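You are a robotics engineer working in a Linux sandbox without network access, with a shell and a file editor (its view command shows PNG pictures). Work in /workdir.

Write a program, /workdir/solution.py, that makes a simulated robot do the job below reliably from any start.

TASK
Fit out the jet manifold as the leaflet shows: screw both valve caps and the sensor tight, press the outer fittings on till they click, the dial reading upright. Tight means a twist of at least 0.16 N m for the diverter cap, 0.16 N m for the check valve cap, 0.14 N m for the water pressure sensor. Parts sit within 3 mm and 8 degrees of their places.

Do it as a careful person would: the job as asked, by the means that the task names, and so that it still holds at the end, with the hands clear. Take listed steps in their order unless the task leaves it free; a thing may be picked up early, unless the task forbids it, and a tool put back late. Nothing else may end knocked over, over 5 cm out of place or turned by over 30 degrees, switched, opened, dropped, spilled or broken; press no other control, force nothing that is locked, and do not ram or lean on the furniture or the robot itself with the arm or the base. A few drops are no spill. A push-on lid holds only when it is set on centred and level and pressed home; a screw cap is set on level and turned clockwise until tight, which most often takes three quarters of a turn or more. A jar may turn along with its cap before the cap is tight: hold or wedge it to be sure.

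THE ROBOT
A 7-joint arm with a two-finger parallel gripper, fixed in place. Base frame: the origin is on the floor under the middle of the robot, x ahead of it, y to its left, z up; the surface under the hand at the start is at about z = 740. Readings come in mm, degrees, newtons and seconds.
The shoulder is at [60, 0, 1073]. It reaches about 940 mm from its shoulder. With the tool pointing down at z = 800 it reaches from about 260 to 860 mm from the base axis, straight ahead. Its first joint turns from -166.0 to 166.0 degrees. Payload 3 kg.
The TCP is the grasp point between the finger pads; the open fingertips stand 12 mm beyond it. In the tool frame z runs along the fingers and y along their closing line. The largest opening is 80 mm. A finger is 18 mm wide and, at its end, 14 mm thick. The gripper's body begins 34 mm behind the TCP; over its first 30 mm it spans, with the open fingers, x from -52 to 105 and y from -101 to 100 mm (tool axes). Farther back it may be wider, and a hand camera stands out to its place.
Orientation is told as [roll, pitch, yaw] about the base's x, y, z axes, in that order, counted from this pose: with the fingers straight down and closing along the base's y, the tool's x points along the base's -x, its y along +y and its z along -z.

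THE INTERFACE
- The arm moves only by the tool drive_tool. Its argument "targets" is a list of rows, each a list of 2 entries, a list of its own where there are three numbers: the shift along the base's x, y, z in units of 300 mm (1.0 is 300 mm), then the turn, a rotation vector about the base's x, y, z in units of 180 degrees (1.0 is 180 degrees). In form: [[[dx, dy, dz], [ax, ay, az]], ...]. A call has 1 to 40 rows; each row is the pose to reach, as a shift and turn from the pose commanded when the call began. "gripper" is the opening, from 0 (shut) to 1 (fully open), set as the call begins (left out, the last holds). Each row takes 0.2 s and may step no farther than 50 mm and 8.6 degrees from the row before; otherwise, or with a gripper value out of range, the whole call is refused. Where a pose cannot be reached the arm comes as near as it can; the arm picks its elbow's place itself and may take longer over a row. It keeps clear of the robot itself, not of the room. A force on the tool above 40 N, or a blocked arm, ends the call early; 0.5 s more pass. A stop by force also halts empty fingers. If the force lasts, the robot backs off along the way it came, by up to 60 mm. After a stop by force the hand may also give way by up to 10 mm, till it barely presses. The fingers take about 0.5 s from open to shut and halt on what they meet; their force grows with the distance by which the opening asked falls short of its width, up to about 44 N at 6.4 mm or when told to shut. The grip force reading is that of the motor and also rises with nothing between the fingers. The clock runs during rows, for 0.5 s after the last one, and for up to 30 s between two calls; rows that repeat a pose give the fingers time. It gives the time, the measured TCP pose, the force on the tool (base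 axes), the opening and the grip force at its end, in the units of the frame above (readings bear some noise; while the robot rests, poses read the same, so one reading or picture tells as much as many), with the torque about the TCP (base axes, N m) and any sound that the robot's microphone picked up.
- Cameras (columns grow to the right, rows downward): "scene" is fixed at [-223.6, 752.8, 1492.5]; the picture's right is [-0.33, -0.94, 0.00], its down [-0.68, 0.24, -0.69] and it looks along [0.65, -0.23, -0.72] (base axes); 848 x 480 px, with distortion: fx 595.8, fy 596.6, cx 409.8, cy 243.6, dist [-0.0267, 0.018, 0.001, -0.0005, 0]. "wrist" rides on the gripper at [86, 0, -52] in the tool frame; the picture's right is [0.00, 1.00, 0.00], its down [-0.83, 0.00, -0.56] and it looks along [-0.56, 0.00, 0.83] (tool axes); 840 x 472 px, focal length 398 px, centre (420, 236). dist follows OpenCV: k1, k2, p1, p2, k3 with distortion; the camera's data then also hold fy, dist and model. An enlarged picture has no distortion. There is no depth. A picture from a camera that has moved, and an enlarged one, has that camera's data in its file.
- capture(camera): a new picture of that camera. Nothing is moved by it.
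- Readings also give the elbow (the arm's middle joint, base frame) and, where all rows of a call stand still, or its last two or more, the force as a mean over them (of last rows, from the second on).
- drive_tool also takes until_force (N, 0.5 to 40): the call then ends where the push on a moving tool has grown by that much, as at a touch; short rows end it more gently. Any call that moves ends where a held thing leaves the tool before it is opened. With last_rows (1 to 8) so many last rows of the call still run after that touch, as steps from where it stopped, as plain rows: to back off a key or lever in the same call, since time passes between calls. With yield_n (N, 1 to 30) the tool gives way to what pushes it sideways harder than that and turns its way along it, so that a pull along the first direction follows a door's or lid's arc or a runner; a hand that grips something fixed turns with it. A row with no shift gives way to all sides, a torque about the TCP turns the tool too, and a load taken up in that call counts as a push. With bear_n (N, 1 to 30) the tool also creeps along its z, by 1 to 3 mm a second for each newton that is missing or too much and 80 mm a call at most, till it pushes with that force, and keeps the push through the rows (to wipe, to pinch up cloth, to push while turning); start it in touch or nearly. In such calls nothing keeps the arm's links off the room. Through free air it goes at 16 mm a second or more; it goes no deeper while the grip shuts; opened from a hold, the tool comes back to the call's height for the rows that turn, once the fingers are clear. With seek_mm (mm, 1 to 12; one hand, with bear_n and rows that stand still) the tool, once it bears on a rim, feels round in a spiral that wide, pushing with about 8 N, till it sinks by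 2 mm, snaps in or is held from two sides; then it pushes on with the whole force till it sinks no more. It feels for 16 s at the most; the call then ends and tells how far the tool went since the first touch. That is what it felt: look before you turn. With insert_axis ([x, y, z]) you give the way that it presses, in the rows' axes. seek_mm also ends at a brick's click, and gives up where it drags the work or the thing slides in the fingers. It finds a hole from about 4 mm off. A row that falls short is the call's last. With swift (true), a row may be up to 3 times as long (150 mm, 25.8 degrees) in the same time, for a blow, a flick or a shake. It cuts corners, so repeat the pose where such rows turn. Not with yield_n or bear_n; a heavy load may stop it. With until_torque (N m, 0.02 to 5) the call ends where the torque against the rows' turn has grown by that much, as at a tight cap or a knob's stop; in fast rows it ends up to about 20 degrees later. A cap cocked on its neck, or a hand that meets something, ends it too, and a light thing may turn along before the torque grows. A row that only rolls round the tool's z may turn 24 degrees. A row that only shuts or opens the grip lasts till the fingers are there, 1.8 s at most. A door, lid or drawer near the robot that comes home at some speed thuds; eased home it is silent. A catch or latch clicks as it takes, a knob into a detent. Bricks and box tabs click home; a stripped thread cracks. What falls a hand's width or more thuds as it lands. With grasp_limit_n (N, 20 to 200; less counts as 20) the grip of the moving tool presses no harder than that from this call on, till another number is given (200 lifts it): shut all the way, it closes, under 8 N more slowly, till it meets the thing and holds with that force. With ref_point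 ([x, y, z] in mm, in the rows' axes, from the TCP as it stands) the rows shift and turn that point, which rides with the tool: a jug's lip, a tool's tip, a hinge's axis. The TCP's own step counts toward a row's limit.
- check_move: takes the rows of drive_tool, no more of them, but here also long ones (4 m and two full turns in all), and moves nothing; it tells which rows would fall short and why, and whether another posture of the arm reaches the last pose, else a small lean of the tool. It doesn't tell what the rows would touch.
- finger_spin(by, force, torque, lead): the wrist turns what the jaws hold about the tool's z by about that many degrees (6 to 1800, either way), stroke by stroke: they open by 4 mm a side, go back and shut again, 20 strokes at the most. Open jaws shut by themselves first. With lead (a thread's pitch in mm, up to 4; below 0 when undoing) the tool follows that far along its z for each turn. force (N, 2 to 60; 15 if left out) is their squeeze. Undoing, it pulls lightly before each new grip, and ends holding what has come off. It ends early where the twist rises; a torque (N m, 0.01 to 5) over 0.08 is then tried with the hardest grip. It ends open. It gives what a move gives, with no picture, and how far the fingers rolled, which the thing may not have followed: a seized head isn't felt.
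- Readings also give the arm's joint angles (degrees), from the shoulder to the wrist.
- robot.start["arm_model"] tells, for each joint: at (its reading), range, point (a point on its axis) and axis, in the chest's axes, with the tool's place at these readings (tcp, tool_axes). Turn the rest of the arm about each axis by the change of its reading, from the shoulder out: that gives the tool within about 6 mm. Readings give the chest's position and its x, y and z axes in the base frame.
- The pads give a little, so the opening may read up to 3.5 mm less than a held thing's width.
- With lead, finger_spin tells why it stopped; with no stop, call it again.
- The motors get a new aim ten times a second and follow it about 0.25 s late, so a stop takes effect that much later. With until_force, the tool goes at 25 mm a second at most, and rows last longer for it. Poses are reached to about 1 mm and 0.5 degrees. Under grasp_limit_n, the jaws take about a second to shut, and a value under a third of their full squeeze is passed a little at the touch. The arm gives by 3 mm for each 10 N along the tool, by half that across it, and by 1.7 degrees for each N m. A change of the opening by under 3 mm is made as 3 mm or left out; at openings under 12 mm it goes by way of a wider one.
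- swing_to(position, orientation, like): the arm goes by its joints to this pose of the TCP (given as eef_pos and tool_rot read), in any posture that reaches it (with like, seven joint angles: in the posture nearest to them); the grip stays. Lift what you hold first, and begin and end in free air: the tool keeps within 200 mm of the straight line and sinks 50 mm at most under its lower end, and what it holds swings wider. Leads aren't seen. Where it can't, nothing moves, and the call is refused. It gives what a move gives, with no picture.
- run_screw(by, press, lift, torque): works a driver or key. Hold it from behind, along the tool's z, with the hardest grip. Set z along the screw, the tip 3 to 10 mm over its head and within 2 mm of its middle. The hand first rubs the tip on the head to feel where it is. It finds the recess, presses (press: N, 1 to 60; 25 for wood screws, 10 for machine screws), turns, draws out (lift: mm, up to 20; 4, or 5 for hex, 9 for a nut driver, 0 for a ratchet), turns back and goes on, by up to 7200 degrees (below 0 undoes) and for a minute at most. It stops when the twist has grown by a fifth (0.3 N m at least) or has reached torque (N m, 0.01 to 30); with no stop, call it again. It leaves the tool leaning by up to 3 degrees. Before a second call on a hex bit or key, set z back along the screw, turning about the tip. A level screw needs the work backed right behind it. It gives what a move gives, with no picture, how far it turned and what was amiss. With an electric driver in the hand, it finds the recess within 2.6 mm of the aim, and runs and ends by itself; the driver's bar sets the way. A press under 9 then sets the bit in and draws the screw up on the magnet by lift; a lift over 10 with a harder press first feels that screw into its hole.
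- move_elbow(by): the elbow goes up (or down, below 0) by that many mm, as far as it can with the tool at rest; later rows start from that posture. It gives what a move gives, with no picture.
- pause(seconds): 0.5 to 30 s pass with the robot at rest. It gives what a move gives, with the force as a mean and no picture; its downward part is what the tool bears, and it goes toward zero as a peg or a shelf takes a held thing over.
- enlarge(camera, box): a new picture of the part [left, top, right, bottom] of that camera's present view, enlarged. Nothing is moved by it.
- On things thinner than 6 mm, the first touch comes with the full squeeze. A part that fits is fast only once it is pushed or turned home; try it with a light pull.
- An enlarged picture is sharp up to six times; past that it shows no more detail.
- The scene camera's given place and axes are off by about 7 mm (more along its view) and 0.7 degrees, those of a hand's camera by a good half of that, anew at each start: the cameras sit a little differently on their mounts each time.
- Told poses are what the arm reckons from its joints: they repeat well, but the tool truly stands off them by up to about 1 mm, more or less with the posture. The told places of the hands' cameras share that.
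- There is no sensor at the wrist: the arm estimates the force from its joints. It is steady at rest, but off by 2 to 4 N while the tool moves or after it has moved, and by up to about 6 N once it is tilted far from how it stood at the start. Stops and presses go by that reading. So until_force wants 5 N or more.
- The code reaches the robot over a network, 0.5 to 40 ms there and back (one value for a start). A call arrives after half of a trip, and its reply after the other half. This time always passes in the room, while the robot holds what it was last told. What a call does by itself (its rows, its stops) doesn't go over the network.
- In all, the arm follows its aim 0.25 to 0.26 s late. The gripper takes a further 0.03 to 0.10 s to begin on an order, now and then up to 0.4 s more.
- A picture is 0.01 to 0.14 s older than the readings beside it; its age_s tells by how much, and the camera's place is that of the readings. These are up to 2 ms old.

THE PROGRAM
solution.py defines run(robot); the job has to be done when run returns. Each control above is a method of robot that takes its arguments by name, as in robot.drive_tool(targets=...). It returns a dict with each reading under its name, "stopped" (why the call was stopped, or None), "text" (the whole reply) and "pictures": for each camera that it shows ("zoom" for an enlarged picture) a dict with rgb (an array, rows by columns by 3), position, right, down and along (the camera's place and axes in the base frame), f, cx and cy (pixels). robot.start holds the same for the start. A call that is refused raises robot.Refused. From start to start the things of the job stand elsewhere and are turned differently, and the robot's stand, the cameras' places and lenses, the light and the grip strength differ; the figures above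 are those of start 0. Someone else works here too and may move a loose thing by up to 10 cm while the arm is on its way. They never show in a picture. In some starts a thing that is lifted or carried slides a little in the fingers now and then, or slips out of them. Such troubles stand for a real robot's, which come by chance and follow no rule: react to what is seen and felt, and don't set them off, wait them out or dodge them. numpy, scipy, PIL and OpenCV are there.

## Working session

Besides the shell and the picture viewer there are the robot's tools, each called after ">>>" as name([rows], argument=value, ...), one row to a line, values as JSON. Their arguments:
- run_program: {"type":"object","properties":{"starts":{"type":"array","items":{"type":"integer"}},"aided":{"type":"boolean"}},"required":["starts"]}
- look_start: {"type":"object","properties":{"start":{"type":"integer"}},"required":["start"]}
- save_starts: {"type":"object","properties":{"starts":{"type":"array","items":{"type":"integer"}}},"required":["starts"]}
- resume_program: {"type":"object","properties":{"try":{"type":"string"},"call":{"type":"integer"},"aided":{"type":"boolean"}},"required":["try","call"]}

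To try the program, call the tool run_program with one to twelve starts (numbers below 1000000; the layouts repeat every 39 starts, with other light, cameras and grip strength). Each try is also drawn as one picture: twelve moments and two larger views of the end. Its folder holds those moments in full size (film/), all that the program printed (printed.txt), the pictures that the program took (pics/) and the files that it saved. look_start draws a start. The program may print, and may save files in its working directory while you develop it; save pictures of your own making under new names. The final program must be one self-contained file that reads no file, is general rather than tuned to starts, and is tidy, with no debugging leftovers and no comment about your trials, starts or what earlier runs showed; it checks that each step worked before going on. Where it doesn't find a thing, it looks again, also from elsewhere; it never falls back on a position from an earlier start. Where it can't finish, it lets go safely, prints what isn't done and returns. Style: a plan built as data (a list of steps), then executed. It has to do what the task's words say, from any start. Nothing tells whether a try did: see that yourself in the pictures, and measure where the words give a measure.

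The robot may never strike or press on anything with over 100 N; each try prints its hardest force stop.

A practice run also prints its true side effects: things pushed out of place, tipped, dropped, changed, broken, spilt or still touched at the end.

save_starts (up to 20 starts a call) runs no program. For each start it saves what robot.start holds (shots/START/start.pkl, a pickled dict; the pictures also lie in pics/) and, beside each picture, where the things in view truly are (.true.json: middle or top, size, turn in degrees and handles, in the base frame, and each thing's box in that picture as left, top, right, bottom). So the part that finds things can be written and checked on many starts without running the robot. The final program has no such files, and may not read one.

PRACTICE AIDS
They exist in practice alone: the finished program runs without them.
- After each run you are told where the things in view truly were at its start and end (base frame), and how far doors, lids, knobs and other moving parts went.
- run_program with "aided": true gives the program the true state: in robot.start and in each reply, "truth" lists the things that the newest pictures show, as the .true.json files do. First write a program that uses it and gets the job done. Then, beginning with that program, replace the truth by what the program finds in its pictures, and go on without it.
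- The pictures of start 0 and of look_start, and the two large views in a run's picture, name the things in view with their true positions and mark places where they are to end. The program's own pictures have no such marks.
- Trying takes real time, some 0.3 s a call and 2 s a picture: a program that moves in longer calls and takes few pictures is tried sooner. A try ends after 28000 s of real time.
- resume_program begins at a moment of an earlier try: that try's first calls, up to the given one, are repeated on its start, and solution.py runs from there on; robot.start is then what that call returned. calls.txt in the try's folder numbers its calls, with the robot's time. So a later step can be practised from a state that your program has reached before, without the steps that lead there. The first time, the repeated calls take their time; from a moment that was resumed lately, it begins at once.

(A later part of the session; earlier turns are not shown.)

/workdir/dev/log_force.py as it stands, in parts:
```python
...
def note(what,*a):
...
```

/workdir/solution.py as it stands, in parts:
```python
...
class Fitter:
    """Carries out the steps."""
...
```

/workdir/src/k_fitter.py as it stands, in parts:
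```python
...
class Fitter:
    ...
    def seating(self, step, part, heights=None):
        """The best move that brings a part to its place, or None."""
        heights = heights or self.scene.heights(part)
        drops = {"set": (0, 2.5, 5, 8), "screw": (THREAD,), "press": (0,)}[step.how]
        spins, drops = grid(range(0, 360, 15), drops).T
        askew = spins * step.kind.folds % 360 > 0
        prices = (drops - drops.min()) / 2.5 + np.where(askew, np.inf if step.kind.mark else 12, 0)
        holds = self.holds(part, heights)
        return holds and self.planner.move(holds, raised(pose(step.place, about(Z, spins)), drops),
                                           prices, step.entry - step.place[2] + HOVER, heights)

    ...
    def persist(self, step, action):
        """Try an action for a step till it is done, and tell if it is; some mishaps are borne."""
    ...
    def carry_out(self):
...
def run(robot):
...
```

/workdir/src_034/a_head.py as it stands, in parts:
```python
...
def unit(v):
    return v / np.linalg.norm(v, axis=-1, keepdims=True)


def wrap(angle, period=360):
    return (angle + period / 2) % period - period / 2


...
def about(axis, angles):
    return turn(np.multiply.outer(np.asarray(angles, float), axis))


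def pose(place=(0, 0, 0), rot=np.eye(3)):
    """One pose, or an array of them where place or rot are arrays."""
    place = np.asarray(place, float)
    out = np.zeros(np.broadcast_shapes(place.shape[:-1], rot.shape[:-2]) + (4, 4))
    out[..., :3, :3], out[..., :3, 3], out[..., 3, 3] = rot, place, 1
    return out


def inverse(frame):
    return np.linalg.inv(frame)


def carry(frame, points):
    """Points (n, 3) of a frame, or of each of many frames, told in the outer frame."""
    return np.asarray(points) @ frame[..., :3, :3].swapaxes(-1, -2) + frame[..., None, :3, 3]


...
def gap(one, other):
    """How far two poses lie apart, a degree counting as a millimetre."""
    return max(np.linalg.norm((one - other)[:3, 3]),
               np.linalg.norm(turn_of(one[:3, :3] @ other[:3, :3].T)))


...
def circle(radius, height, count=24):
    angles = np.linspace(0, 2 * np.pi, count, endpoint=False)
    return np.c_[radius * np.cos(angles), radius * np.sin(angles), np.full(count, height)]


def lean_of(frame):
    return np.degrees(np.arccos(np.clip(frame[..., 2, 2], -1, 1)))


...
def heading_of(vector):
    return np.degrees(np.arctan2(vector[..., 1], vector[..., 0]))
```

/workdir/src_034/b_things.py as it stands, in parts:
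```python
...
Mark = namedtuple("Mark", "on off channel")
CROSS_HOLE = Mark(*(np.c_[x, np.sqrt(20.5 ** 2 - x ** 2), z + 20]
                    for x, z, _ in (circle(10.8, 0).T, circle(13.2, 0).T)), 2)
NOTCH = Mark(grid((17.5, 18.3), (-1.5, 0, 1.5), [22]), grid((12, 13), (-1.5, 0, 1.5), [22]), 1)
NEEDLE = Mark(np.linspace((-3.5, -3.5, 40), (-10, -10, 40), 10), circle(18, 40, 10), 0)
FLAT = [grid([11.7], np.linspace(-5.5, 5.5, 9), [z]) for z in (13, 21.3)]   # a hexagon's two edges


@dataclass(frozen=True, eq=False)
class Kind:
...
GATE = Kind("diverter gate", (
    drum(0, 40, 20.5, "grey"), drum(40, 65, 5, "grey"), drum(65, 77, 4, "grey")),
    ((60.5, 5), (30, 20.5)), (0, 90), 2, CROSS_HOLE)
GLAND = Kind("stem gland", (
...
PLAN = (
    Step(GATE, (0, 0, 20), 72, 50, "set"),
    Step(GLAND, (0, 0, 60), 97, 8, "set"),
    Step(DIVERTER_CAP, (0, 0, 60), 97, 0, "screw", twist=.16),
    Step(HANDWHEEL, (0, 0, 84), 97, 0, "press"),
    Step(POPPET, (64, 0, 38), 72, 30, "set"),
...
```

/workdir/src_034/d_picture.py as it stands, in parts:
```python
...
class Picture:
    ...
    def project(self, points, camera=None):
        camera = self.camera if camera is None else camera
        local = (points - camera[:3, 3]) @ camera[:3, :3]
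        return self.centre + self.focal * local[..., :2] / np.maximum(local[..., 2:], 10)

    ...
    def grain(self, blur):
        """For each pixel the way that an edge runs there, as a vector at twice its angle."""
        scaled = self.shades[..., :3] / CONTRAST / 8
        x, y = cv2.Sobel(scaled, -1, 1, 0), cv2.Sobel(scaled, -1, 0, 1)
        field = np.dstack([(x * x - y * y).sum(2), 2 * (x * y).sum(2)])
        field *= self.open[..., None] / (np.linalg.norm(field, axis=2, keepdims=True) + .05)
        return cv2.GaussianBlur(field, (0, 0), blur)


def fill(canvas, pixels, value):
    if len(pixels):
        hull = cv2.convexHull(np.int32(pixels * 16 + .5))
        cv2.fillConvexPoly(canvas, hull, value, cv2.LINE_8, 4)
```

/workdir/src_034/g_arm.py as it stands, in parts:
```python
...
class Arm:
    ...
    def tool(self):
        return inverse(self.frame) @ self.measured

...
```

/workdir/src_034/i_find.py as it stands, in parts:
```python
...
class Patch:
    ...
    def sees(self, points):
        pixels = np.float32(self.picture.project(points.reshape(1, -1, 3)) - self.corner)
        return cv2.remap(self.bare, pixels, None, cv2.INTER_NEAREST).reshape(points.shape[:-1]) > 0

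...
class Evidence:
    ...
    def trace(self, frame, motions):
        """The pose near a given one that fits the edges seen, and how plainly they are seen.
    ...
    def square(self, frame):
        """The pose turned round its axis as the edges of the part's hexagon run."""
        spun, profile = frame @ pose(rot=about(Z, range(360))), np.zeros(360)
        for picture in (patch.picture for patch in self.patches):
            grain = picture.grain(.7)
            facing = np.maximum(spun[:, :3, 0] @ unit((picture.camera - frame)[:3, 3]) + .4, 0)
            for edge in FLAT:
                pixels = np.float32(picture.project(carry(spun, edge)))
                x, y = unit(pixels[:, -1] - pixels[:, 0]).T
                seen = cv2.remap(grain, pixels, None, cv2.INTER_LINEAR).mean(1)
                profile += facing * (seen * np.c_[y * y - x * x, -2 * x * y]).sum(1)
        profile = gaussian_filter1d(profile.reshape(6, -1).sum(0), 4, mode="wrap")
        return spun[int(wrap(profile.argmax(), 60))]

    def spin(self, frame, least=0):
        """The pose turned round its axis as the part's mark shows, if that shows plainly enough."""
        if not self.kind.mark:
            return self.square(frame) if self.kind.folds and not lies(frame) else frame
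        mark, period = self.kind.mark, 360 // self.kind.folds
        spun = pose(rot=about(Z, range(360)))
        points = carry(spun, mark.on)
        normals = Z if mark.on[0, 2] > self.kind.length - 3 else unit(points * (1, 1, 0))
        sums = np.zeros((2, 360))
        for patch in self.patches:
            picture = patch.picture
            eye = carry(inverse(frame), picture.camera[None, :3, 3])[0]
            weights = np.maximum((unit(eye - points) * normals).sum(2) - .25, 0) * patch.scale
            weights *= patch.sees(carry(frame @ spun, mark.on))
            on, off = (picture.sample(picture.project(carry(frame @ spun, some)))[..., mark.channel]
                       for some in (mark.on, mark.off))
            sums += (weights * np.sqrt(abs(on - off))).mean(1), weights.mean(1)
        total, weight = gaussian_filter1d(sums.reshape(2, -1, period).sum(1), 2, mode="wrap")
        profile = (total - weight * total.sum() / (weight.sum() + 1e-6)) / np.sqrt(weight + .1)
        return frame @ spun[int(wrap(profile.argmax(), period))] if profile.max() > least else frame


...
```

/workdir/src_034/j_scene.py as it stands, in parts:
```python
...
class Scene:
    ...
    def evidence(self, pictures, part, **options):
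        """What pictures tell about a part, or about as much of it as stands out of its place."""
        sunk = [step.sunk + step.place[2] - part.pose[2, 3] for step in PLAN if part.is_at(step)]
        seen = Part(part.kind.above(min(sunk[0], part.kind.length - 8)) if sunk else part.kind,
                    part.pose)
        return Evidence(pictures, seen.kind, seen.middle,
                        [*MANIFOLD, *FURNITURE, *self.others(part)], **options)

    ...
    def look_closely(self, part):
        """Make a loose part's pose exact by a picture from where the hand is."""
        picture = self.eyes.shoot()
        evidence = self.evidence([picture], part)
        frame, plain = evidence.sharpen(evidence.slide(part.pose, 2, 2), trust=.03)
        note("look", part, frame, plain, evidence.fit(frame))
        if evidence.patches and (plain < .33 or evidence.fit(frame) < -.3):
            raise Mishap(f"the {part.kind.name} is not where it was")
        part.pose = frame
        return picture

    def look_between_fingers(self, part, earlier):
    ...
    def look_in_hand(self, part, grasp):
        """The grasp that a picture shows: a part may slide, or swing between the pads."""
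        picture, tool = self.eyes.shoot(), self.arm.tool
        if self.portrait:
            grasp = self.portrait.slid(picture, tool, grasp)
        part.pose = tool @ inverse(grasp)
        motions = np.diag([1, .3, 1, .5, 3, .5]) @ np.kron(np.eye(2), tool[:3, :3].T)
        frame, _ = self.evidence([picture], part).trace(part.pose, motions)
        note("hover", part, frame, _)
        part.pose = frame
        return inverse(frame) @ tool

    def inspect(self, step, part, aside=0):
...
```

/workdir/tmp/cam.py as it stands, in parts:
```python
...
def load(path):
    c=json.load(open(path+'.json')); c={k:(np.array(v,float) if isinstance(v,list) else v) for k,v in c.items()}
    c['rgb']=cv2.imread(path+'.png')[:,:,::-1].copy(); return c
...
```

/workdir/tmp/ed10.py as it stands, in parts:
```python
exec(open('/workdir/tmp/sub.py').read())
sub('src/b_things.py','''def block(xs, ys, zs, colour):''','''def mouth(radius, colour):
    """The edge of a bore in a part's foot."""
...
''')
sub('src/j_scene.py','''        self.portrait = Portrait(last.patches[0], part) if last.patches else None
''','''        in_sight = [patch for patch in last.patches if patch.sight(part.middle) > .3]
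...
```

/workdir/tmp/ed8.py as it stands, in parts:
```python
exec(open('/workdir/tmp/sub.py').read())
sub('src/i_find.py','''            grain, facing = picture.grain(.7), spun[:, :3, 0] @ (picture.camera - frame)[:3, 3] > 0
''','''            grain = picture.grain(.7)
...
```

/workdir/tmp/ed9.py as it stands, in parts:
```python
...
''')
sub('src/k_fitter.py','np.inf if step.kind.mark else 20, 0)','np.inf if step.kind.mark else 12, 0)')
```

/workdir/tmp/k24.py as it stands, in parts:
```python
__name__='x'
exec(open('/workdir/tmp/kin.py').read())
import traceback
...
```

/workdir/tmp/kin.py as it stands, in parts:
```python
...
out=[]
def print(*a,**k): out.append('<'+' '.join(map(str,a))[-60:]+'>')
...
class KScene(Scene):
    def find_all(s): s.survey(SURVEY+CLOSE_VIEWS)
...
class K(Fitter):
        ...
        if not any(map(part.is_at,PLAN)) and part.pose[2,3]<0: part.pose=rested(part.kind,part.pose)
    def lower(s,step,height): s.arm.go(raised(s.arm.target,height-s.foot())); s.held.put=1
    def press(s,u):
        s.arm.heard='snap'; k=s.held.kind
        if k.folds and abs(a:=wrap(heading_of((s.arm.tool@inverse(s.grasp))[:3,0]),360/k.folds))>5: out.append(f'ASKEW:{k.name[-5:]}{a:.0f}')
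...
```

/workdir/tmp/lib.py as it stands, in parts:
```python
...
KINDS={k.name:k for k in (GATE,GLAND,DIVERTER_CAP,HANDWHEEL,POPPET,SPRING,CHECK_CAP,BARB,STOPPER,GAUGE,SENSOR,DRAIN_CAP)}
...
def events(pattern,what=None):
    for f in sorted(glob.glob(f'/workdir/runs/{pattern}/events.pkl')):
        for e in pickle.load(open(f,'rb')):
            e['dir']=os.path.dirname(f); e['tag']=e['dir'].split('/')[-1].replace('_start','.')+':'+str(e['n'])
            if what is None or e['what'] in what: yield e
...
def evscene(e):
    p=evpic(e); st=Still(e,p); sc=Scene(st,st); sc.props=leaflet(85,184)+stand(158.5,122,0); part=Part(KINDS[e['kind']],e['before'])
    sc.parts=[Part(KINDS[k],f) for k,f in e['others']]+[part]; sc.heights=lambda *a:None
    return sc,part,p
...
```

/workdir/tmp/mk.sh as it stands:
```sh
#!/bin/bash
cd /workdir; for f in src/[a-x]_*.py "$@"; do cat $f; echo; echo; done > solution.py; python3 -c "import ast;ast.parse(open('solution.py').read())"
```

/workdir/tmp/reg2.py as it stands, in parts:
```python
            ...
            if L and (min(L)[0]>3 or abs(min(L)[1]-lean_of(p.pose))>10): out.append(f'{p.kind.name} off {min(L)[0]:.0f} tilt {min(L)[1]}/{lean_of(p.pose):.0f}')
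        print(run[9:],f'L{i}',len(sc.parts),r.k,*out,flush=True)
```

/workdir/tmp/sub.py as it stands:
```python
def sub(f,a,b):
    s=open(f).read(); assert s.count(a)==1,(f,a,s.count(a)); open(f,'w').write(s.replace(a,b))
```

```bash
cd /workdir && python3 - <<'E'
exec(open('tmp/sub.py').read())
sub('src/b_things.py','''CROSS_HOLE = Mark(*(np.c_[x, np.sqrt(20.5 ** 2 - x ** 2), z + 20]
                    for x, z, _ in (circle(10.8, 0).T, circle(13.2, 0).T)), 2)
''','')
sub('src/b_things.py','''   # a hexagon's two edges
''','''   # a hexagon's two edges
CROSS_HOLE = np.array([(x, math.sqrt(20.5 ** 2 - x ** 2), z + 19.6)         # its rim on the gate
                       for x, z, _ in circle(12.8, 0, 72)])
''')
sub('src/b_things.py','(0, 90), 2, CROSS_HOLE)','(0, 90), 2)')
sub('src/d_picture.py','''        return cv2.GaussianBlur(field, (0, 0), blur)
''','''        return cv2.GaussianBlur(field, (0, 0), blur)

    def follows(self, lines):
        """For each point of some lines (n, m, 3), how well an edge is seen to run along it."""
        pixels = np.float32(self.project(lines))
        x, y = np.moveaxis(unit(np.gradient(pixels, axis=1)), 2, 0)
        seen = cv2.remap(self.grain(.7), pixels, None, cv2.INTER_LINEAR)
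        return (seen * np.dstack([y * y - x * x, -2 * x * y])).sum(2)
''')
sub('src/i_find.py','''            grain = picture.grain(.7)
            facing = np.maximum(spun[:, :3, 0] @ unit((picture.camera - frame)[:3, 3]) + .4, 0)
            for edge in FLAT:
                pixels = np.float32(picture.project(carry(spun, edge)))
                x, y = unit(pixels[:, -1] - pixels[:, 0]).T
                seen = cv2.remap(grain, pixels, None, cv2.INTER_LINEAR).mean(1)
                profile += facing * (seen * np.c_[y * y - x * x, -2 * x * y]).sum(1)
        profile = gaussian_filter1d(profile.reshape(6, -1).sum(0), 4, mode="wrap")
        return spun[int(wrap(profile.argmax(), 60))]
''','''            facing = np.maximum(spun[:, :3, 0] @ unit((picture.camera - frame)[:3, 3]) + .4, 0)
            profile += facing * sum(picture.follows(carry(spun, edge)).mean(1) for edge in FLAT)
        profile = gaussian_filter1d(profile.reshape(6, -1).sum(0), 4, mode="wrap")
        return spun[int(wrap(profile.argmax(), 60))]

    def face(self, frame, least):
        """The gate's pose turned as the rim of its cross hole runs, if that is plain enough."""
        spun, sums = frame @ pose(rot=about(Z, range(360))), np.zeros((2, 360))
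        rims = carry(spun, CROSS_HOLE)
        normals = unit(rims - carry(spun, CROSS_HOLE * Z))
        for patch in self.patches:
            facing = (unit(patch.picture.camera[:3, 3] - rims) * normals).sum(2)
            weights = np.clip(10 * facing - .5, 0, 1) * patch.sees(rims)
            sums += (weights * patch.picture.follows(rims)).sum(1), weights.sum(1)
        total, weight = sums.reshape(2, -1, 180).sum(1)
        profile = gaussian_filter1d(total / np.sqrt(weight + 5), 1.5, mode="wrap")
        note("face", int(wrap(profile.argmax(), 180)), profile.max(), profile[0])
        return spun[int(wrap(profile.argmax(), 180))] if profile.max() > least else frame
''')
sub('src/i_find.py','''        if not self.kind.mark:
            return self.square''','''        if self.kind is GATE:
            return self.face(frame, least)
        if not self.kind.mark:
            return self.square''')
sub('src/i_find.py','''        normals = Z if mark.on[0, 2] > self.kind.length - 3 else unit(points * (1, 1, 0))
''','')
sub('src/i_find.py','(unit(eye - points) * normals).sum(2) - .25','unit(eye - points)[..., 2] - .25')
sub('src/j_scene.py','''        frame, _ = self.evidence([picture], part).trace(part.pose, motions)
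        note("hover", part, frame, _)
        part.pose = frame
        return inverse(frame) @ tool
''','''        evidence = self.evidence([picture], part)
        frame, _ = evidence.trace(part.pose, motions)
        if part.kind is GATE:       # once it is in, its turn no longer shows
            frame = evidence.face(frame, least=2)
        note("hover", part, frame, _)
        part.pose = frame
        return inverse(frame) @ tool
''')
sub('src/k_fitter.py','''        prices = (drops - drops.min()) / 2.5 + np.where(askew, np.inf if step.kind.mark else 12, 0)
        holds = self.holds(part, heights)
''','''        hexagon = step.kind.folds == 6
        prices = (drops - drops.min()) / 2.5 + np.where(askew, 12 if hexagon else np.inf, 0)
        holds = self.holds(part, heights)
        if holds and step.kind is GATE:     # its cross hole had best face the hand's camera
            holds = holds._replace(cost=holds.cost + 4 * holds.grasp[:, 0, 0] ** 2)
''')
E
grep -n "= Kind(" -A5 src/b_things.py | grep -E "Kind\(|, [0-9]+(, [A-Z_]+)?\)$"; sed -n 30,46p src/k_fitter.py
cat > tmp/gate5.py <<'E'
exec(open('/workdir/tmp/lib.py').read())
for k in KINDS.values(): print(k.name,k.folds,k.length,k.mark and k.mark.on[0,2],end=' | ')
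print()
D=pickle.load(open('/workdir/tmp/gateD.pkl','rb')); pk=[]
builtins.note=lambda *a:pk.append(a)
R=[];H=[]
for d in D:
    e=d['e']; sc,part,p=evscene(e); part.pose=e['after']
    def err(f): return wrap(e['truth'][0]['yaw']-heading_of((e['frame']@f)[:3,0]),180)
    if d['what']=='look': lp=p
    if d['what']=='reach':
        ev=sc.evidence([lp,p],part); assert ev.kind is GATE
        r=err(ev.spin(e['after']@pose(rot=about(Z,50)),least=.12)); R.append(r); base=d['err']-r
    if d['what']=='hover':
        f=e['after']@pose(rot=about(Z,base)); ev=sc.evidence([p],part); h=err(ev.face(f,2)); H.append((d['tag'],round(err(f)),round(h),round(pk[-1][2],1)))
R=np.array(R); print('reach rms',np.sqrt((R**2).mean()).round(2),'max',abs(R).max().round(1))
h=np.array([x[1:] for x in H]); print('hover: without',np.sqrt((h[:,0]**2).mean()).round(1),'with',np.sqrt((h[:,1]**2).mean()).round(1),'accepted',(h[:,2]>2).sum(),'of',len(h)); print([x for x in H if max(abs(x[1]),abs(x[2]))>3])
E
python3 tmp/gate5.py
```

```text
89:GATE = Kind("diverter gate", (
91-    ((60.5, 5), (30, 20.5)), (0, 90), 2)
92:GLAND = Kind("stem gland", (
95:DIVERTER_CAP = Kind("diverter cap", (drum(0, 16, 30, "black"),), ((10, 30),), (0,))
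96:HANDWHEEL = Kind("valve handwheel", (
98-    ((16, 17.8), (7, 10)), (0, 180, 55, 90), 8, NOTCH)
99:POPPET = Kind("check valve poppet", (
102:SPRING = Kind("coil spring", (drum(0, 38, 10.3, "wire"),), ((32, 10.3), (20, 10.3)), (0, 90))
103:CHECK_CAP = Kind("check valve cap", (
106:BARB = Kind("hose barb", (
108-    drum(27.5, 44, 8.2, "orange"), drum(44, 52, 8.6, "orange", 7)), ((37, 8.6),), (96, 0), 6)
109:STOPPER = Kind("blanking stopper", (
111-    drum(34, 36, 11, "black", 9)), ((33, 11), (7, 9.5)), (90, 0, 180), 6)
112:GAUGE = Kind("pressure gauge", (
114-    drum(39, 40, 19.5, "white")), ((34, 21), (27, 21)), (0, 90, 55, 180), 1, NEEDLE)
115:SENSOR = Kind("water pressure sensor", (
118:DRAIN_CAP = Kind("drain cap", (
123-PORTS = (108, 142, 176, 210)
    def seating(self, step, part, heights=None):
        """The best move that brings a part to its place, or None."""
        heights = heights or self.scene.heights(part)
        drops = {"set": (0, 2.5, 5, 8), "screw": (THREAD,), "press": (0,)}[step.how]
        spins, drops = grid(range(0, 360, 15), drops).T
        askew = spins * step.kind.folds % 360 > 0
        hexagon = step.kind.folds == 6
        prices = (drops - drops.min()) / 2.5 + np.where(askew, 12 if hexagon else np.inf, 0)
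        holds = self.holds(part, heights)
        if holds and step.kind is GATE:     # its cross hole had best face the hand's camera
            holds = holds._replace(cost=holds.cost + 4 * holds.grasp[:, 0, 0] ** 2)
        return holds and self.planner.move(holds, raised(pose(step.place, about(Z, spins)), drops),
                                           prices, step.entry - step.place[2] + HOVER, heights)

    def outlook(self, part, heights):
        """About what it would cost to get a part to its place from where it lies."""
        step = next(step for step in PLAN if step.kind is part.kind and not any(
diverter gate 2 77.0 None | stem gland 0 22.0 None | diverter cap 0 16.0 None | valve handwheel 8 24.0 22.0 | check valve poppet 0 46.0 None | coil spring 0 38.0 None | check valve cap 0 30.0 None | hose barb 6 52.0 None | blanking stopper 6 36.0 None | pressure gauge 1 40.0 40.0 | water pressure sensor 0 50.0 None | drain cap 0 19.0 None | 
reach rms 0.77 max 2.1
hover: without 3.4 with 2.4 accepted 42 of 74
[('021.3:131', -4, 0, np.float64(2.4)), ('023.24:94', 9, 5, np.float64(2.3)), ('023.24:99', 9, 2, np.float64(4.1)), ('023.25:251', -5, 0, np.float64(2.8)), ('023.26:68', -7, -7, np.float64(1.3)), ('023.34:148', 10, 1, np.float64(2.4)), ('024.10:48', -5, 0, np.float64(3.0)), ('025.30:69', 14, 14, np.float64(1.9)), ('026.59:69', 1, -6, np.float64(2.3)), ('027.43:424', -12, 3, np.float64(4.0))]
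```

```bash
cd /workdir && sed -n 50,80p tmp/kin.py; cat > tmp/gate6.py <<'E'
exec(open('/workdir/tmp/lib.py').read())
import glob
old={}
for f in sorted(glob.glob('/workdir/src_034/[a-x]_*.py')): exec(compile(open(f).read(),f,'exec'),old)
n=0;bad=0
for e in events('036*',('inspect','reach')):
    k=KINDS[e['kind']]
    if not k.folds or k is GATE: continue
    sc,part,p=evscene(e); part.pose=e['after']; ev=sc.evidence([p],part); f=e['after']@pose(rot=about(Z,7))
    a=ev.spin(f,.12*(e['what']=='reach'))
    ev.square=lambda fr: old['Evidence'].square(ev,fr)
    b=old['Evidence'].spin(ev,f,.12*(e['what']=='reach')); n+=1; bad+=gap(a,b)>.01
print('other parts: compared',n,'differ',bad)
E
cat > tmp/gate7.py <<'E'
s=open('/workdir/tmp/reg2.py').read()
s=s.replace("        print(run[9:],f'L{i}'","        g=[p for p in sc.parts if p.kind is GATE][0]; t=[x for x in T if x['name']==GATE.name][0]; out=out[1:]+[f\"gate {wrap(t['yaw']-heading_of((r.frame@g.pose)[:3,0]),180):.1f}\"]\n        print(run[9:],f'L{i}'")
exec(s)
E
(python3 tmp/gate6.py; python3 tmp/gate7.py '034*') > tmp/g6.txt 2>&1 & python3 tmp/gate7.py '035*' > tmp/g7.txt 2>&1; wait; cat tmp/g6.txt tmp/g7.txt
```

```text
def jumble(f,seed,i):
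    rng=np.random.default_rng(seed*100+i); sc=f.scene
    spots=np.array([p.middle[:2] for k in range(39) for p in layout(k)[0]]) if seed>=100 else None
    for part in sc.parts:
        was=part.pose
        for _ in range(300):
            far=seed>=100; m=Part(part.kind,was).middle*(1,1,0)
            d=np.r_[spots[rng.integers(len(spots))]-m[:2],0] if far else np.r_[rng.uniform(-1,1,2)*(70 if rng.random()<.2 else 2),0]
            part.pose=rested(part.kind,pose(m+d)@pose(rot=about(Z,rng.uniform(-180,180) if far else rng.uniform(-4,4)))@pose(-m)@was)
            if is_free(sc,part) and np.linalg.norm((f.arm.frame@part.pose)[:2,3])<900: break
        else: part.pose=was
if __name__=='__main__':
  for arg in sys.argv[1:]:
    i,seed=map(int,(arg+':0').split(':')[:2]); t=time.time(); f=K(i); out.clear()
    if seed: jumble(f,seed,i)
    try: f.carry_out(); res='ok'
    except Mishap as e: res='FAIL '+str(e)
    builtins.print(arg,res,f'{time.time()-t:.0f}s',*out,flush=True)
other parts: compared 123 differ 0
239 L5 14 11 gate 1.0
243 L9 14 11 gate 1.0
246 L12 14 11 gate -4.0
247 L13 14 11 gate -1.0
248 L14 14 11 gate 0.1
250 L16 14 11 gate -1.0
251 L17 14 11 water pressure sensor off 3 tilt 90/90 gate 1.1
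258 L24 14 11 gate 1.0
267 L33 14 11 gate -1.0
274 L1 14 11 gate -1.0
276 L3 14 11 gate 0.1
277 L4 14 11 gate 1.1
279 L6 14 11 gate -0.0
280 L7 14 11 gate 0.1
283 L10 14 11 gate 1.0
288 L15 14 11 gate -2.0
291 L18 14 11 gate 0.0
293 L20 14 11 gate -0.0
```

```bash
cd /workdir; cat > tmp/kin_gate.py <<'E'
s=open('/workdir/tmp/kin.py').read()
s=s.replace("    def lower(s,step,height): ","    def lower(s,step,height):\n        if step.kind is GATE: out.append(f'facing {wrap(heading_of(s.grasp[:3,0])-90,180):.0f} h{180-lean_of(s.arm.tool):.0f} spin {wrap(heading_of((s.arm.tool@inverse(s.grasp))[:3,0]),180):.0f}')\n        ")
s=s.replace("try: f.carry_out(); res='ok'","try: f.scene.find_all(); f.persist(PLAN[0],f.clear_ahead); res='ok' if all(f.persist(st,partial(f.fit,st)) for st in PLAN[:2]) else 'FAIL'")
exec(s)
E
python3 tmp/kin_gate.py $(seq 0 2 38) > tmp/k0.txt 2>&1 & python3 tmp/kin_gate.py $(seq 1 2 37) > tmp/k1.txt 2>&1; wait; sort -n tmp/k0.txt tmp/k1.txt
```

```text
0 ok 22s s:opper facing 0 h0 spin 0
1 ok 16s s: barb facing 0 h0 spin 0
2 ok 16s s: barb facing -0 h0 spin 0
3 ok 26s s:oppet s:opper facing 20 h6 spin 0
4 ok 18s s: barb facing -0 h6 spin 0
5 ok 13s s:ensor facing -0 h0 spin 0
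6 ok 20s s:ensor facing -0 h0 spin 0
7 ok 15s s: barb facing 0 h0 spin 0
8 ok 7s facing 20 h18 spin 0
9 ok 16s s:opper facing -60 h6 spin 0
10 ok 10s facing 0 h0 spin 0
11 ok 7s facing 0 h0 spin 0
12 ok 17s s: barb facing -10 h6 spin 0
13 ok 13s s: barb facing 50 h12 spin 0
14 ok 20s s:e cap s: barb facing -0 h0 spin 0
15 ok 16s s:ensor facing -0 h0 spin 0
16 ok 14s s:ensor facing -10 h12 spin 0
17 ok 22s s: barb s: barb facing -0 h12 spin 0
18 ok 15s s: barb facing -0 h0 spin 0
19 ok 30s s: barb s: barb s:opper facing -0 h0 spin 0
20 ok 17s s:ensor facing 0 h6 spin 0
21 ok 15s s: barb facing -0 h24 spin 0
22 ok 9s facing -0 h0 spin 0
23 ok 14s s: barb facing 30 h6 spin 0
24 ok 34s s:wheel s:opper facing -0 h0 spin 0
25 ok 40s s: barb s: barb s:opper facing -0 h6 spin 0
26 ok 12s s:wheel facing -0 h0 spin 0
27 ok 24s s:wheel s: barb facing -0 h6 spin 0
28 ok 55s s: barb s:gauge facing -0 h0 spin 0
29 ok 7s facing 0 h0 spin 0
30 ok 20s s: barb facing 0 h0 spin 0
31 ok 9s facing 0 h0 spin 0
32 ok 18s s: barb facing -0 h6 spin 0
33 ok 27s s: barb s: barb facing -0 h12 spin 0
34 ok 22s s: barb facing 0 h18 spin 0
35 ok 44s s: gate s:pring s: barb s:opper facing -0 h0 spin 0
36 ok 18s s:ensor facing 0 h0 spin 0
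37 ok 10s s:pring facing 30 h18 spin 0
38 ok 30s s: barb s:ensor facing 30 h6 spin 0
```

```bash
cd /workdir && cp dev/log.py dev/log_gate.py && cat >> dev/log_gate.py <<'E'
def only_gate(s):
    s.scene.find_all(); s.persist(PLAN[0],partial(s.fit,PLAN[0]))
Fitter.carry_out=only_gate
E
tmp/mk.sh dev/log_gate.py
```

```text
(no output)
```

>>> run_program(starts=[9,13,30,34,38,73,19,35,24,26], aided=true)

```text
start 9: the program ran to its end; ended at 94 s after 60 calls; force stops 0; side effects: none; picture: runs/037_start9/film.png
truly, at the start (base frame, mm): diverter gate middle [666.0, -291.0, 778.0], turned 40.0 degrees; stem gland middle [726.0, -340.0, 751.0], turned -43.0 degrees; check valve poppet middle [585.0, -268.0, 763.0], turned 105.0 degrees; coil spring middle [655.0, -454.0, 759.0], turned -151.0 degrees; diverter cap middle [310.0, -543.0, 748.0], turned -166.0 degrees; valve handwheel middle [494.0, -244.0, 752.0], turned -25.0 degrees; check valve cap middle [387.0, -300.0, 755.0], turned 2.0 degrees; hose barb middle [331.0, -445.0, 751.0], turned 38.0 degrees; hose barb middle [519.0, -170.0, 751.0], turned 17.0 degrees; hose barb middle [303.0, -337.0, 751.0], turned 0.0 degrees; blanking stopper middle [415.0, -402.0, 752.0], turned 111.0 degrees; pressure gauge middle [277.0, -402.0, 760.0], turned 43.0 degrees; water pressure sensor middle [540.0, -322.0, 763.0], turned 154.0 degrees; drain cap middle [383.0, -203.0, 750.0], turned 41.0 degrees
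truly, at the end (base frame, mm): diverter gate middle [567.0, -375.0, 798.0], turned 46.0 degrees; stem gland middle [726.0, -340.0, 751.0], turned -43.0 degrees; check valve poppet middle [585.0, -268.0, 763.0], turned 105.0 degrees; coil spring middle [655.0, -454.0, 759.0], turned -151.0 degrees; diverter cap middle [310.0, -543.0, 748.0], turned -166.0 degrees; valve handwheel middle [494.0, -244.0, 752.0], turned -25.0 degrees; check valve cap middle [387.0, -300.0, 755.0], turned 2.0 degrees; hose barb middle [331.0, -445.0, 751.0], turned 38.0 degrees; hose barb middle [519.0, -170.0, 751.0], turned 17.0 degrees; hose barb middle [303.0, -337.0, 751.0], turned 0.0 degrees; blanking stopper middle [415.0, -402.0, 752.0], turned 111.0 degrees; pressure gauge middle [277.0, -402.0, 760.0], turned 43.0 degrees; water pressure sensor middle [540.0, -322.0, 763.0], turned 154.0 degrees; drain cap middle [383.0, -203.0, 750.0], turned 41.0 degrees; gauge stand middle [541.0, -572.0, 748.0], turned -135.0 degrees; manifold leaflet middle [705.0, -619.0, 873.0], turned -135.0 degrees
fitted 1 cpu 25

start 13: the program ran to its end; ended at 95 s after 60 calls; force stops 0; side effects: none; picture: runs/037_start13/film.png
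truly, at the start (base frame, mm): diverter gate middle [248.0, 621.0, 778.0], turned 144.0 degrees; stem gland middle [374.0, 769.0, 751.0], turned 134.0 degrees; check valve poppet middle [305.0, 652.0, 763.0], turned -154.0 degrees; coil spring middle [355.0, 702.0, 759.0], turned -156.0 degrees; diverter cap middle [448.0, 243.0, 748.0], turned -10.0 degrees; valve handwheel middle [417.0, 721.0, 752.0], turned -29.0 degrees; check valve cap middle [238.0, 429.0, 755.0], turned -122.0 degrees; hose barb middle [491.0, 686.0, 751.0], turned -36.0 degrees; hose barb middle [356.0, 514.0, 751.0], turned -118.0 degrees; hose barb middle [543.0, 324.0, 751.0], turned -131.0 degrees; blanking stopper middle [377.0, 358.0, 752.0], turned -20.0 degrees; pressure gauge middle [673.0, 468.0, 760.0], turned 171.0 degrees; water pressure sensor middle [314.0, 381.0, 755.0], turned 100.0 degrees; drain cap middle [597.0, 433.0, 750.0], turned 162.0 degrees
truly, at the end (base frame, mm): diverter gate middle [409.0, 603.0, 798.0], turned 134.0 degrees; stem gland middle [374.0, 769.0, 751.0], turned 134.0 degrees; check valve poppet middle [305.0, 652.0, 763.0], turned -154.0 degrees; coil spring middle [355.0, 702.0, 759.0], turned -156.0 degrees; diverter cap middle [448.0, 243.0, 748.0], turned -10.0 degrees; valve handwheel middle [417.0, 721.0, 752.0], turned -29.0 degrees; check valve cap middle [238.0, 429.0, 755.0], turned -122.0 degrees; hose barb middle [491.0, 686.0, 751.0], turned -36.0 degrees; hose barb middle [356.0, 514.0, 751.0], turned -118.0 degrees; hose barb middle [543.0, 324.0, 751.0], turned -131.0 degrees; blanking stopper middle [377.0, 358.0, 752.0], turned -20.0 degrees; pressure gauge middle [673.0, 468.0, 760.0], turned 171.0 degrees; water pressure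 sensor middle [314.0, 381.0, 755.0], turned 100.0 degrees; drain cap middle [597.0, 433.0, 750.0], turned 162.0 degrees; gauge stand middle [607.0, 576.0, 748.0], turned -45.0 degrees; manifold leaflet middle [654.0, 751.0, 873.0], turned -45.0 degrees
fitted 1 cpu 23

start 30: the program ran to its end; ended at 106 s after 65 calls; force stops 0; side effects: none; picture: runs/037_start30/film.png
truly, at the start (base frame, mm): diverter gate middle [133.0, 512.0, 778.0], turned 174.0 degrees; stem gland middle [355.0, 762.0, 751.0], turned -58.0 degrees; check valve poppet middle [320.0, 521.0, 763.0], turned -44.0 degrees; coil spring middle [335.0, 385.0, 759.0], turned -38.0 degrees; diverter cap middle [659.0, 529.0, 748.0], turned -134.0 degrees; valve handwheel middle [423.0, 726.0, 752.0], turned 94.0 degrees; check valve cap middle [241.0, 464.0, 755.0], turned -57.0 degrees; hose barb middle [407.0, 376.0, 751.0], turned -40.0 degrees; hose barb middle [250.0, 700.0, 751.0], turned -12.0 degrees; hose barb middle [572.0, 374.0, 751.0], turned -33.0 degrees; blanking stopper middle [174.0, 586.0, 752.0], turned -174.0 degrees; pressure gauge middle [613.0, 452.0, 760.0], turned -170.0 degrees; water pressure sensor middle [431.0, 419.0, 755.0], turned -166.0 degrees; drain cap middle [412.0, 318.0, 750.0], turned 16.0 degrees; small capacitor middle [595.0, 246.0, 772.0], turned -45.0 degrees
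truly, at the end (base frame, mm): diverter gate middle [373.0, 637.0, 798.0], turned -43.0 degrees; stem gland middle [355.0, 762.0, 751.0], turned -58.0 degrees; check valve poppet middle [320.0, 521.0, 763.0], turned -44.0 degrees; coil spring middle [335.0, 385.0, 759.0], turned -38.0 degrees; diverter cap middle [659.0, 529.0, 748.0], turned -134.0 degrees; valve handwheel middle [423.0, 726.0, 752.0], turned 94.0 degrees; check valve cap middle [241.0, 464.0, 755.0], turned -57.0 degrees; hose barb middle [250.0, 700.0, 751.0], turned -12.0 degrees; blanking stopper middle [174.0, 586.0, 752.0], turned -174.0 degrees; gauge stand middle [572.0, 612.0, 748.0], turned -45.0 degrees; manifold leaflet middle [613.0, 784.0, 873.0], turned -46.0 degrees
fitted 1 cpu 24

start 34: the program ran to its end; ended at 96 s after 60 calls; force stops 0; side effects: none; picture: runs/037_start34/film.png
truly, at the start (base frame, mm): diverter gate middle [377.0, 125.0, 778.0], turned 141.0 degrees; stem gland middle [662.0, 186.0, 751.0], turned -96.0 degrees; check valve poppet middle [498.0, 177.0, 763.0], turned 81.0 degrees; coil spring middle [587.0, 218.0, 759.0], turned -98.0 degrees; diverter cap middle [528.0, -40.0, 748.0], turned -165.0 degrees; valve handwheel middle [783.0, 158.0, 752.0], turned 68.0 degrees; check valve cap middle [567.0, 85.0, 755.0], turned -23.0 degrees; hose barb middle [523.0, -150.0, 751.0], turned -4.0 degrees; hose barb middle [717.0, -335.0, 751.0], turned -150.0 degrees; hose barb middle [733.0, -169.0, 751.0], turned -124.0 degrees; blanking stopper middle [452.0, -140.0, 752.0], turned 122.0 degrees; pressure gauge middle [798.0, 54.0, 760.0], turned -58.0 degrees; water pressure sensor middle [793.0, -259.0, 755.0], turned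 174.0 degrees; drain cap middle [459.0, 108.0, 750.0], turned 3.0 degrees; small capacitor middle [545.0, -347.0, 772.0], turned -90.0 degrees; capacitor boot middle [535.0, -410.0, 751.0], turned -90.0 degrees
truly, at the end (base frame, mm): diverter gate middle [666.0, 87.0, 798.0], turned 89.0 degrees; stem gland middle [662.0, 186.0, 751.0], turned -96.0 degrees; check valve poppet middle [498.0, 177.0, 763.0], turned 81.0 degrees; coil spring middle [587.0, 218.0, 759.0], turned -98.0 degrees; diverter cap middle [528.0, -40.0, 748.0], turned -165.0 degrees; valve handwheel middle [783.0, 158.0, 752.0], turned 68.0 degrees; check valve cap middle [567.0, 85.0, 755.0], turned -23.0 degrees; hose barb middle [523.0, -150.0, 751.0], turned -4.0 degrees; hose barb middle [717.0, -335.0, 751.0], turned -150.0 degrees; hose barb middle [733.0, -169.0, 751.0], turned -124.0 degrees; blanking stopper middle [452.0, -140.0, 752.0], turned 122.0 degrees; pressure gauge middle [798.0, 54.0, 760.0], turned -58.0 degrees; water pressure sensor middle [793.0, -259.0, 755.0], turned 174.0 degrees; drain cap middle [459.0, 108.0, 750.0], turned 3.0 degrees; gauge stand middle [787.0, -72.0, 748.0], turned -90.0 degrees; manifold leaflet middle [944.0, 18.0, 873.0], turned -89.0 degrees
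fitted 1 cpu 22

start 38: the program ran to its end; ended at 89 s after 60 calls; force stops 0; side effects: none; picture: runs/037_start38/film.png
truly, at the start (base frame, mm): diverter gate middle [617.0, 209.0, 778.0], turned 120.0 degrees; stem gland middle [552.0, 86.0, 751.0], turned -176.0 degrees; check valve poppet middle [577.0, 23.0, 763.0], turned 64.0 degrees; coil spring middle [750.0, 255.0, 759.0], turned 34.0 degrees; diverter cap middle [482.0, -71.0, 748.0], turned 3.0 degrees; valve handwheel middle [799.0, 200.0, 752.0], turned -83.0 degrees; check valve cap middle [467.0, 129.0, 755.0], turned 87.0 degrees; hose barb middle [730.0, 157.0, 751.0], turned 92.0 degrees; hose barb middle [417.0, -187.0, 751.0], turned 144.0 degrees; hose barb middle [758.0, -277.0, 751.0], turned -131.0 degrees; blanking stopper middle [643.0, -187.0, 752.0], turned -99.0 degrees; pressure gauge middle [820.0, 42.0, 760.0], turned -25.0 degrees; water pressure sensor middle [628.0, -60.0, 755.0], turned 145.0 degrees; drain cap middle [610.0, 84.0, 750.0], turned -166.0 degrees; gauge stand middle [837.0, -72.0, 748.0], turned -90.0 degrees
truly, at the end (base frame, mm): diverter gate middle [715.0, 86.0, 798.0], turned 90.0 degrees; stem gland middle [552.0, 86.0, 751.0], turned -176.0 degrees; check valve poppet middle [577.0, 23.0, 763.0], turned 64.0 degrees; coil spring middle [750.0, 255.0, 759.0], turned 34.0 degrees; diverter cap middle [482.0, -71.0, 748.0], turned 3.0 degrees; valve handwheel middle [799.0, 200.0, 752.0], turned -83.0 degrees; check valve cap middle [467.0, 129.0, 755.0], turned 87.0 degrees; hose barb middle [730.0, 157.0, 751.0], turned 92.0 degrees; hose barb middle [417.0, -187.0, 751.0], turned 144.0 degrees; hose barb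 middle [758.0, -277.0, 751.0], turned -131.0 degrees; blanking stopper middle [643.0, -187.0, 752.0], turned -99.0 degrees; pressure gauge middle [820.0, 42.0, 760.0], turned -25.0 degrees; water pressure sensor middle [628.0, -60.0, 755.0], turned 145.0 degrees; drain cap middle [610.0, 84.0, 750.0], turned -166.0 degrees; gauge stand middle [837.0, -72.0, 748.0], turned -90.0 degrees; manifold leaflet middle [989.0, -12.0, 873.0], turned -87.0 degrees
fitted 1 cpu 22

start 73: the program ran to its end; ended at 95 s after 60 calls; force stops 0; side effects: none; picture: runs/037_start73/film.png
truly, at the start (base frame, mm): diverter gate middle [377.0, 125.0, 778.0], turned 141.0 degrees; stem gland middle [662.0, 186.0, 751.0], turned -96.0 degrees; check valve poppet middle [498.0, 177.0, 763.0], turned 81.0 degrees; coil spring middle [587.0, 218.0, 759.0], turned -98.0 degrees; diverter cap middle [528.0, -40.0, 748.0], turned -165.0 degrees; valve handwheel middle [783.0, 158.0, 752.0], turned 68.0 degrees; check valve cap middle [567.0, 84.0, 755.0], turned -24.0 degrees; hose barb middle [523.0, -150.0, 751.0], turned -4.0 degrees; hose barb middle [717.0, -335.0, 751.0], turned -150.0 degrees; hose barb middle [733.0, -169.0, 751.0], turned -124.0 degrees; blanking stopper middle [452.0, -140.0, 752.0], turned 122.0 degrees; pressure gauge middle [798.0, 54.0, 760.0], turned -58.0 degrees; water pressure sensor middle [793.0, -259.0, 755.0], turned 174.0 degrees; drain cap middle [459.0, 108.0, 750.0], turned 3.0 degrees
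truly, at the end (base frame, mm): diverter gate middle [665.0, 86.0, 798.0], turned 90.0 degrees; stem gland middle [662.0, 186.0, 751.0], turned -96.0 degrees; check valve poppet middle [498.0, 177.0, 763.0], turned 81.0 degrees; coil spring middle [587.0, 218.0, 759.0], turned -98.0 degrees; diverter cap middle [528.0, -40.0, 748.0], turned -165.0 degrees; valve handwheel middle [783.0, 158.0, 752.0], turned 68.0 degrees; check valve cap middle [567.0, 84.0, 755.0], turned -24.0 degrees; hose barb middle [523.0, -150.0, 751.0], turned -4.0 degrees; hose barb middle [717.0, -335.0, 751.0], turned -150.0 degrees; hose barb middle [733.0, -169.0, 751.0], turned -124.0 degrees; blanking stopper middle [452.0, -140.0, 752.0], turned 122.0 degrees; pressure gauge middle [798.0, 54.0, 760.0], turned -58.0 degrees; water pressure sensor middle [793.0, -259.0, 755.0], turned 174.0 degrees; drain cap middle [459.0, 108.0, 750.0], turned 3.0 degrees; gauge stand middle [787.0, -72.0, 748.0], turned -90.0 degrees; manifold leaflet middle [944.0, 17.0, 873.0], turned -90.0 degrees
fitted 1 cpu 23

start 19: the program ran to its end; ended at 102 s after 60 calls; force stops 0; side effects: none; picture: runs/037_start19/film.png
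truly, at the start (base frame, mm): diverter gate middle [707.0, 176.0, 778.0], turned 119.0 degrees; stem gland middle [764.0, 68.0, 751.0], turned 144.0 degrees; check valve poppet middle [578.0, -48.0, 763.0], turned -42.0 degrees; coil spring middle [462.0, 208.0, 759.0], turned -159.0 degrees; diverter cap middle [563.0, -239.0, 748.0], turned 22.0 degrees; valve handwheel middle [720.0, 253.0, 752.0], turned 58.0 degrees; check valve cap middle [569.0, 120.0, 755.0], turned 26.0 degrees; hose barb middle [836.0, 225.0, 751.0], turned -26.0 degrees; hose barb middle [564.0, 14.0, 751.0], turned 52.0 degrees; hose barb middle [477.0, -162.0, 751.0], turned -33.0 degrees; blanking stopper middle [590.0, 239.0, 752.0], turned -143.0 degrees; pressure gauge middle [757.0, -1.0, 760.0], turned 172.0 degrees; water pressure sensor middle [789.0, -184.0, 755.0], turned 82.0 degrees; drain cap middle [626.0, -165.0, 750.0], turned 7.0 degrees; small capacitor middle [545.0, -347.0, 772.0], turned -90.0 degrees; capacitor boot middle [535.0, -410.0, 751.0], turned -90.0 degrees
truly, at the end (base frame, mm): diverter gate middle [665.0, 86.0, 798.0], turned -89.0 degrees; stem gland middle [764.0, 68.0, 751.0], turned 144.0 degrees; check valve poppet middle [578.0, -48.0, 763.0], turned -42.0 degrees; coil spring middle [462.0, 208.0, 759.0], turned -159.0 degrees; valve handwheel middle [720.0, 253.0, 752.0], turned 58.0 degrees; check valve cap middle [569.0, 120.0, 755.0], turned 26.0 degrees; hose barb middle [836.0, 225.0, 751.0], turned -26.0 degrees; hose barb middle [564.0, 14.0, 751.0], turned 52.0 degrees; hose barb middle [477.0, -162.0, 751.0], turned -33.0 degrees; blanking stopper middle [590.0, 239.0, 752.0], turned -143.0 degrees; pressure gauge middle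 [757.0, -1.0, 760.0], turned 172.0 degrees; water pressure sensor middle [789.0, -184.0, 755.0], turned 82.0 degrees; gauge stand middle [787.0, -72.0, 748.0], turned -90.0 degrees; manifold leaflet middle [941.0, -71.0, 873.0], turned -91.0 degrees
fitted 1 cpu 24

start 35: the program ran to its end; ended at 99 s after 60 calls; force stops 0; side effects: none; picture: runs/037_start35/film.png
truly, at the start (base frame, mm): diverter gate middle [615.0, 215.0, 778.0], turned -26.0 degrees; stem gland middle [440.0, 221.0, 751.0], turned 11.0 degrees; check valve poppet middle [430.0, -3.0, 763.0], turned -95.0 degrees; coil spring middle [729.0, 175.0, 759.0], turned -174.0 degrees; diverter cap middle [683.0, -259.0, 748.0], turned 79.0 degrees; valve handwheel middle [775.0, 30.0, 752.0], turned 96.0 degrees; check valve cap middle [549.0, -56.0, 755.0], turned 110.0 degrees; hose barb middle [693.0, 269.0, 751.0], turned -122.0 degrees; hose barb middle [488.0, -256.0, 751.0], turned 66.0 degrees; hose barb middle [765.0, 95.0, 751.0], turned -132.0 degrees; blanking stopper middle [609.0, -360.0, 752.0], turned 133.0 degrees; pressure gauge middle [790.0, 235.0, 760.0], turned 70.0 degrees; water pressure sensor middle [583.0, -201.0, 755.0], turned -170.0 degrees; drain cap middle [748.0, -185.0, 750.0], turned 154.0 degrees; bench grinder switch middle [673.0, 580.0, 928.0], turned to -7.0 degrees (shut -7.0, open 7.0)
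truly, at the end (base frame, mm): diverter gate middle [665.0, 86.0, 798.0], turned 91.0 degrees; stem gland middle [440.0, 221.0, 751.0], turned 11.0 degrees; check valve poppet middle [430.0, -3.0, 763.0], turned -95.0 degrees; coil spring middle [729.0, 175.0, 759.0], turned -174.0 degrees; diverter cap middle [683.0, -259.0, 748.0], turned 79.0 degrees; valve handwheel middle [775.0, 30.0, 752.0], turned 96.0 degrees; check valve cap middle [549.0, -56.0, 755.0], turned 110.0 degrees; hose barb middle [693.0, 269.0, 751.0], turned -122.0 degrees; hose barb middle [488.0, -256.0, 751.0], turned 66.0 degrees; hose barb middle [765.0, 95.0, 751.0], turned -132.0 degrees; blanking stopper middle [609.0, -360.0, 752.0], turned 133.0 degrees; pressure gauge middle [790.0, 235.0, 760.0], turned 70.0 degrees; water pressure sensor middle [583.0, -201.0, 755.0], turned -170.0 degrees; drain cap middle [748.0, -185.0, 750.0], turned 154.0 degrees; gauge stand middle [787.0, -72.0, 748.0], turned -90.0 degrees; manifold leaflet middle [944.0, 18.0, 873.0], turned -90.0 degrees
truly, parts that move: bench grinder switch turns from -7 (shut) to 7 (open) degrees: -7 at the start, -7 to -7 on the way, -7 at the end
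fitted 1 cpu 22

start 24: the program ran to its end; ended at 147 s after 100 calls; force stops 0; side effects: none; picture: runs/037_start24/film.png
truly, at the start (base frame, mm): diverter gate middle [739.0, 309.0, 778.0], turned -177.0 degrees; stem gland middle [539.0, 233.0, 751.0], turned -75.0 degrees; check valve poppet middle [441.0, 95.0, 763.0], turned 121.0 degrees; coil spring middle [425.0, 214.0, 759.0], turned 136.0 degrees; diverter cap middle [565.0, -109.0, 748.0], turned -100.0 degrees; valve handwheel middle [808.0, 325.0, 752.0], turned -166.0 degrees; check valve cap middle [545.0, 302.0, 755.0], turned 173.0 degrees; hose barb middle [416.0, -174.0, 751.0], turned -1.0 degrees; hose barb middle [348.0, 233.0, 751.0], turned -50.0 degrees; hose barb middle [524.0, 112.0, 751.0], turned 129.0 degrees; blanking stopper middle [750.0, 120.0, 752.0], turned -7.0 degrees; pressure gauge middle [612.0, -207.0, 760.0], turned -154.0 degrees; water pressure sensor middle [761.0, 231.0, 755.0], turned 56.0 degrees; drain cap middle [801.0, 130.0, 750.0], turned 153.0 degrees
truly, at the end (base frame, mm): diverter gate middle [665.0, 186.0, 798.0], turned 91.0 degrees; stem gland middle [539.0, 233.0, 751.0], turned -75.0 degrees; check valve poppet middle [441.0, 95.0, 763.0], turned 121.0 degrees; coil spring middle [425.0, 214.0, 759.0], turned 136.0 degrees; diverter cap middle [565.0, -109.0, 748.0], turned -100.0 degrees; valve handwheel middle [808.0, 325.0, 752.0], turned -166.0 degrees; check valve cap middle [545.0, 302.0, 755.0], turned 173.0 degrees; hose barb middle [416.0, -174.0, 751.0], turned -1.0 degrees; hose barb middle [348.0, 233.0, 751.0], turned -50.0 degrees; hose barb middle [524.0, 112.0, 751.0], turned 129.0 degrees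; blanking stopper middle [750.0, 120.0, 752.0], turned -7.0 degrees; pressure gauge middle [612.0, -207.0, 760.0], turned -154.0 degrees; water pressure sensor middle [761.0, 231.0, 755.0], turned 56.0 degrees; drain cap middle [801.0, 130.0, 750.0], turned 153.0 degrees; gauge stand middle [787.0, 28.0, 748.0], turned -90.0 degrees; manifold leaflet middle [944.0, 118.0, 873.0], turned -90.0 degrees
diverter gate: the diverter gate is not where it was
fitted 1 cpu 35

start 26: the program ran to its end; ended at 91 s after 59 calls; force stops 0; side effects: none; picture: runs/037_start26/film.png
truly, at the start (base frame, mm): diverter gate middle [192.0, 464.0, 778.0], turned -124.0 degrees; stem gland middle [460.0, 708.0, 751.0], turned 13.0 degrees; check valve poppet middle [367.0, 660.0, 763.0], turned 41.0 degrees; coil spring middle [457.0, 356.0, 759.0], turned 145.0 degrees; diverter cap middle [629.0, 396.0, 748.0], turned 115.0 degrees; valve handwheel middle [415.0, 785.0, 752.0], turned -169.0 degrees; check valve cap middle [272.0, 628.0, 755.0], turned -36.0 degrees; hose barb middle [351.0, 301.0, 751.0], turned 172.0 degrees; hose barb middle [422.0, 332.0, 751.0], turned -135.0 degrees; hose barb middle [393.0, 220.0, 751.0], turned -100.0 degrees; blanking stopper middle [278.0, 481.0, 752.0], turned 55.0 degrees; pressure gauge middle [544.0, 657.0, 760.0], turned 146.0 degrees; water pressure sensor middle [483.0, 378.0, 755.0], turned -165.0 degrees; drain cap middle [678.0, 458.0, 750.0], turned 64.0 degrees
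truly, at the end (base frame, mm): diverter gate middle [410.0, 601.0, 798.0], turned 135.0 degrees; stem gland middle [460.0, 708.0, 751.0], turned 13.0 degrees; check valve poppet middle [367.0, 660.0, 763.0], turned 41.0 degrees; coil spring middle [457.0, 356.0, 759.0], turned 145.0 degrees; diverter cap middle [629.0, 396.0, 748.0], turned 115.0 degrees; valve handwheel middle [415.0, 785.0, 752.0], turned -169.0 degrees; check valve cap middle [272.0, 628.0, 755.0], turned -36.0 degrees; hose barb middle [351.0, 301.0, 751.0], turned 172.0 degrees; hose barb middle [422.0, 332.0, 751.0], turned -135.0 degrees; hose barb middle [393.0, 220.0, 751.0], turned -100.0 degrees; blanking stopper middle [278.0, 481.0, 752.0], turned 55.0 degrees; pressure gauge middle [544.0, 657.0, 760.0], turned 146.0 degrees; water pressure sensor middle [483.0, 378.0, 755.0], turned -165.0 degrees; drain cap middle [678.0, 458.0, 750.0], turned 64.0 degrees; gauge stand middle [607.0, 576.0, 748.0], turned -45.0 degrees; manifold leaflet middle [716.0, 693.0, 873.0], turned -45.0 degrees
fitted 1 cpu 22
```

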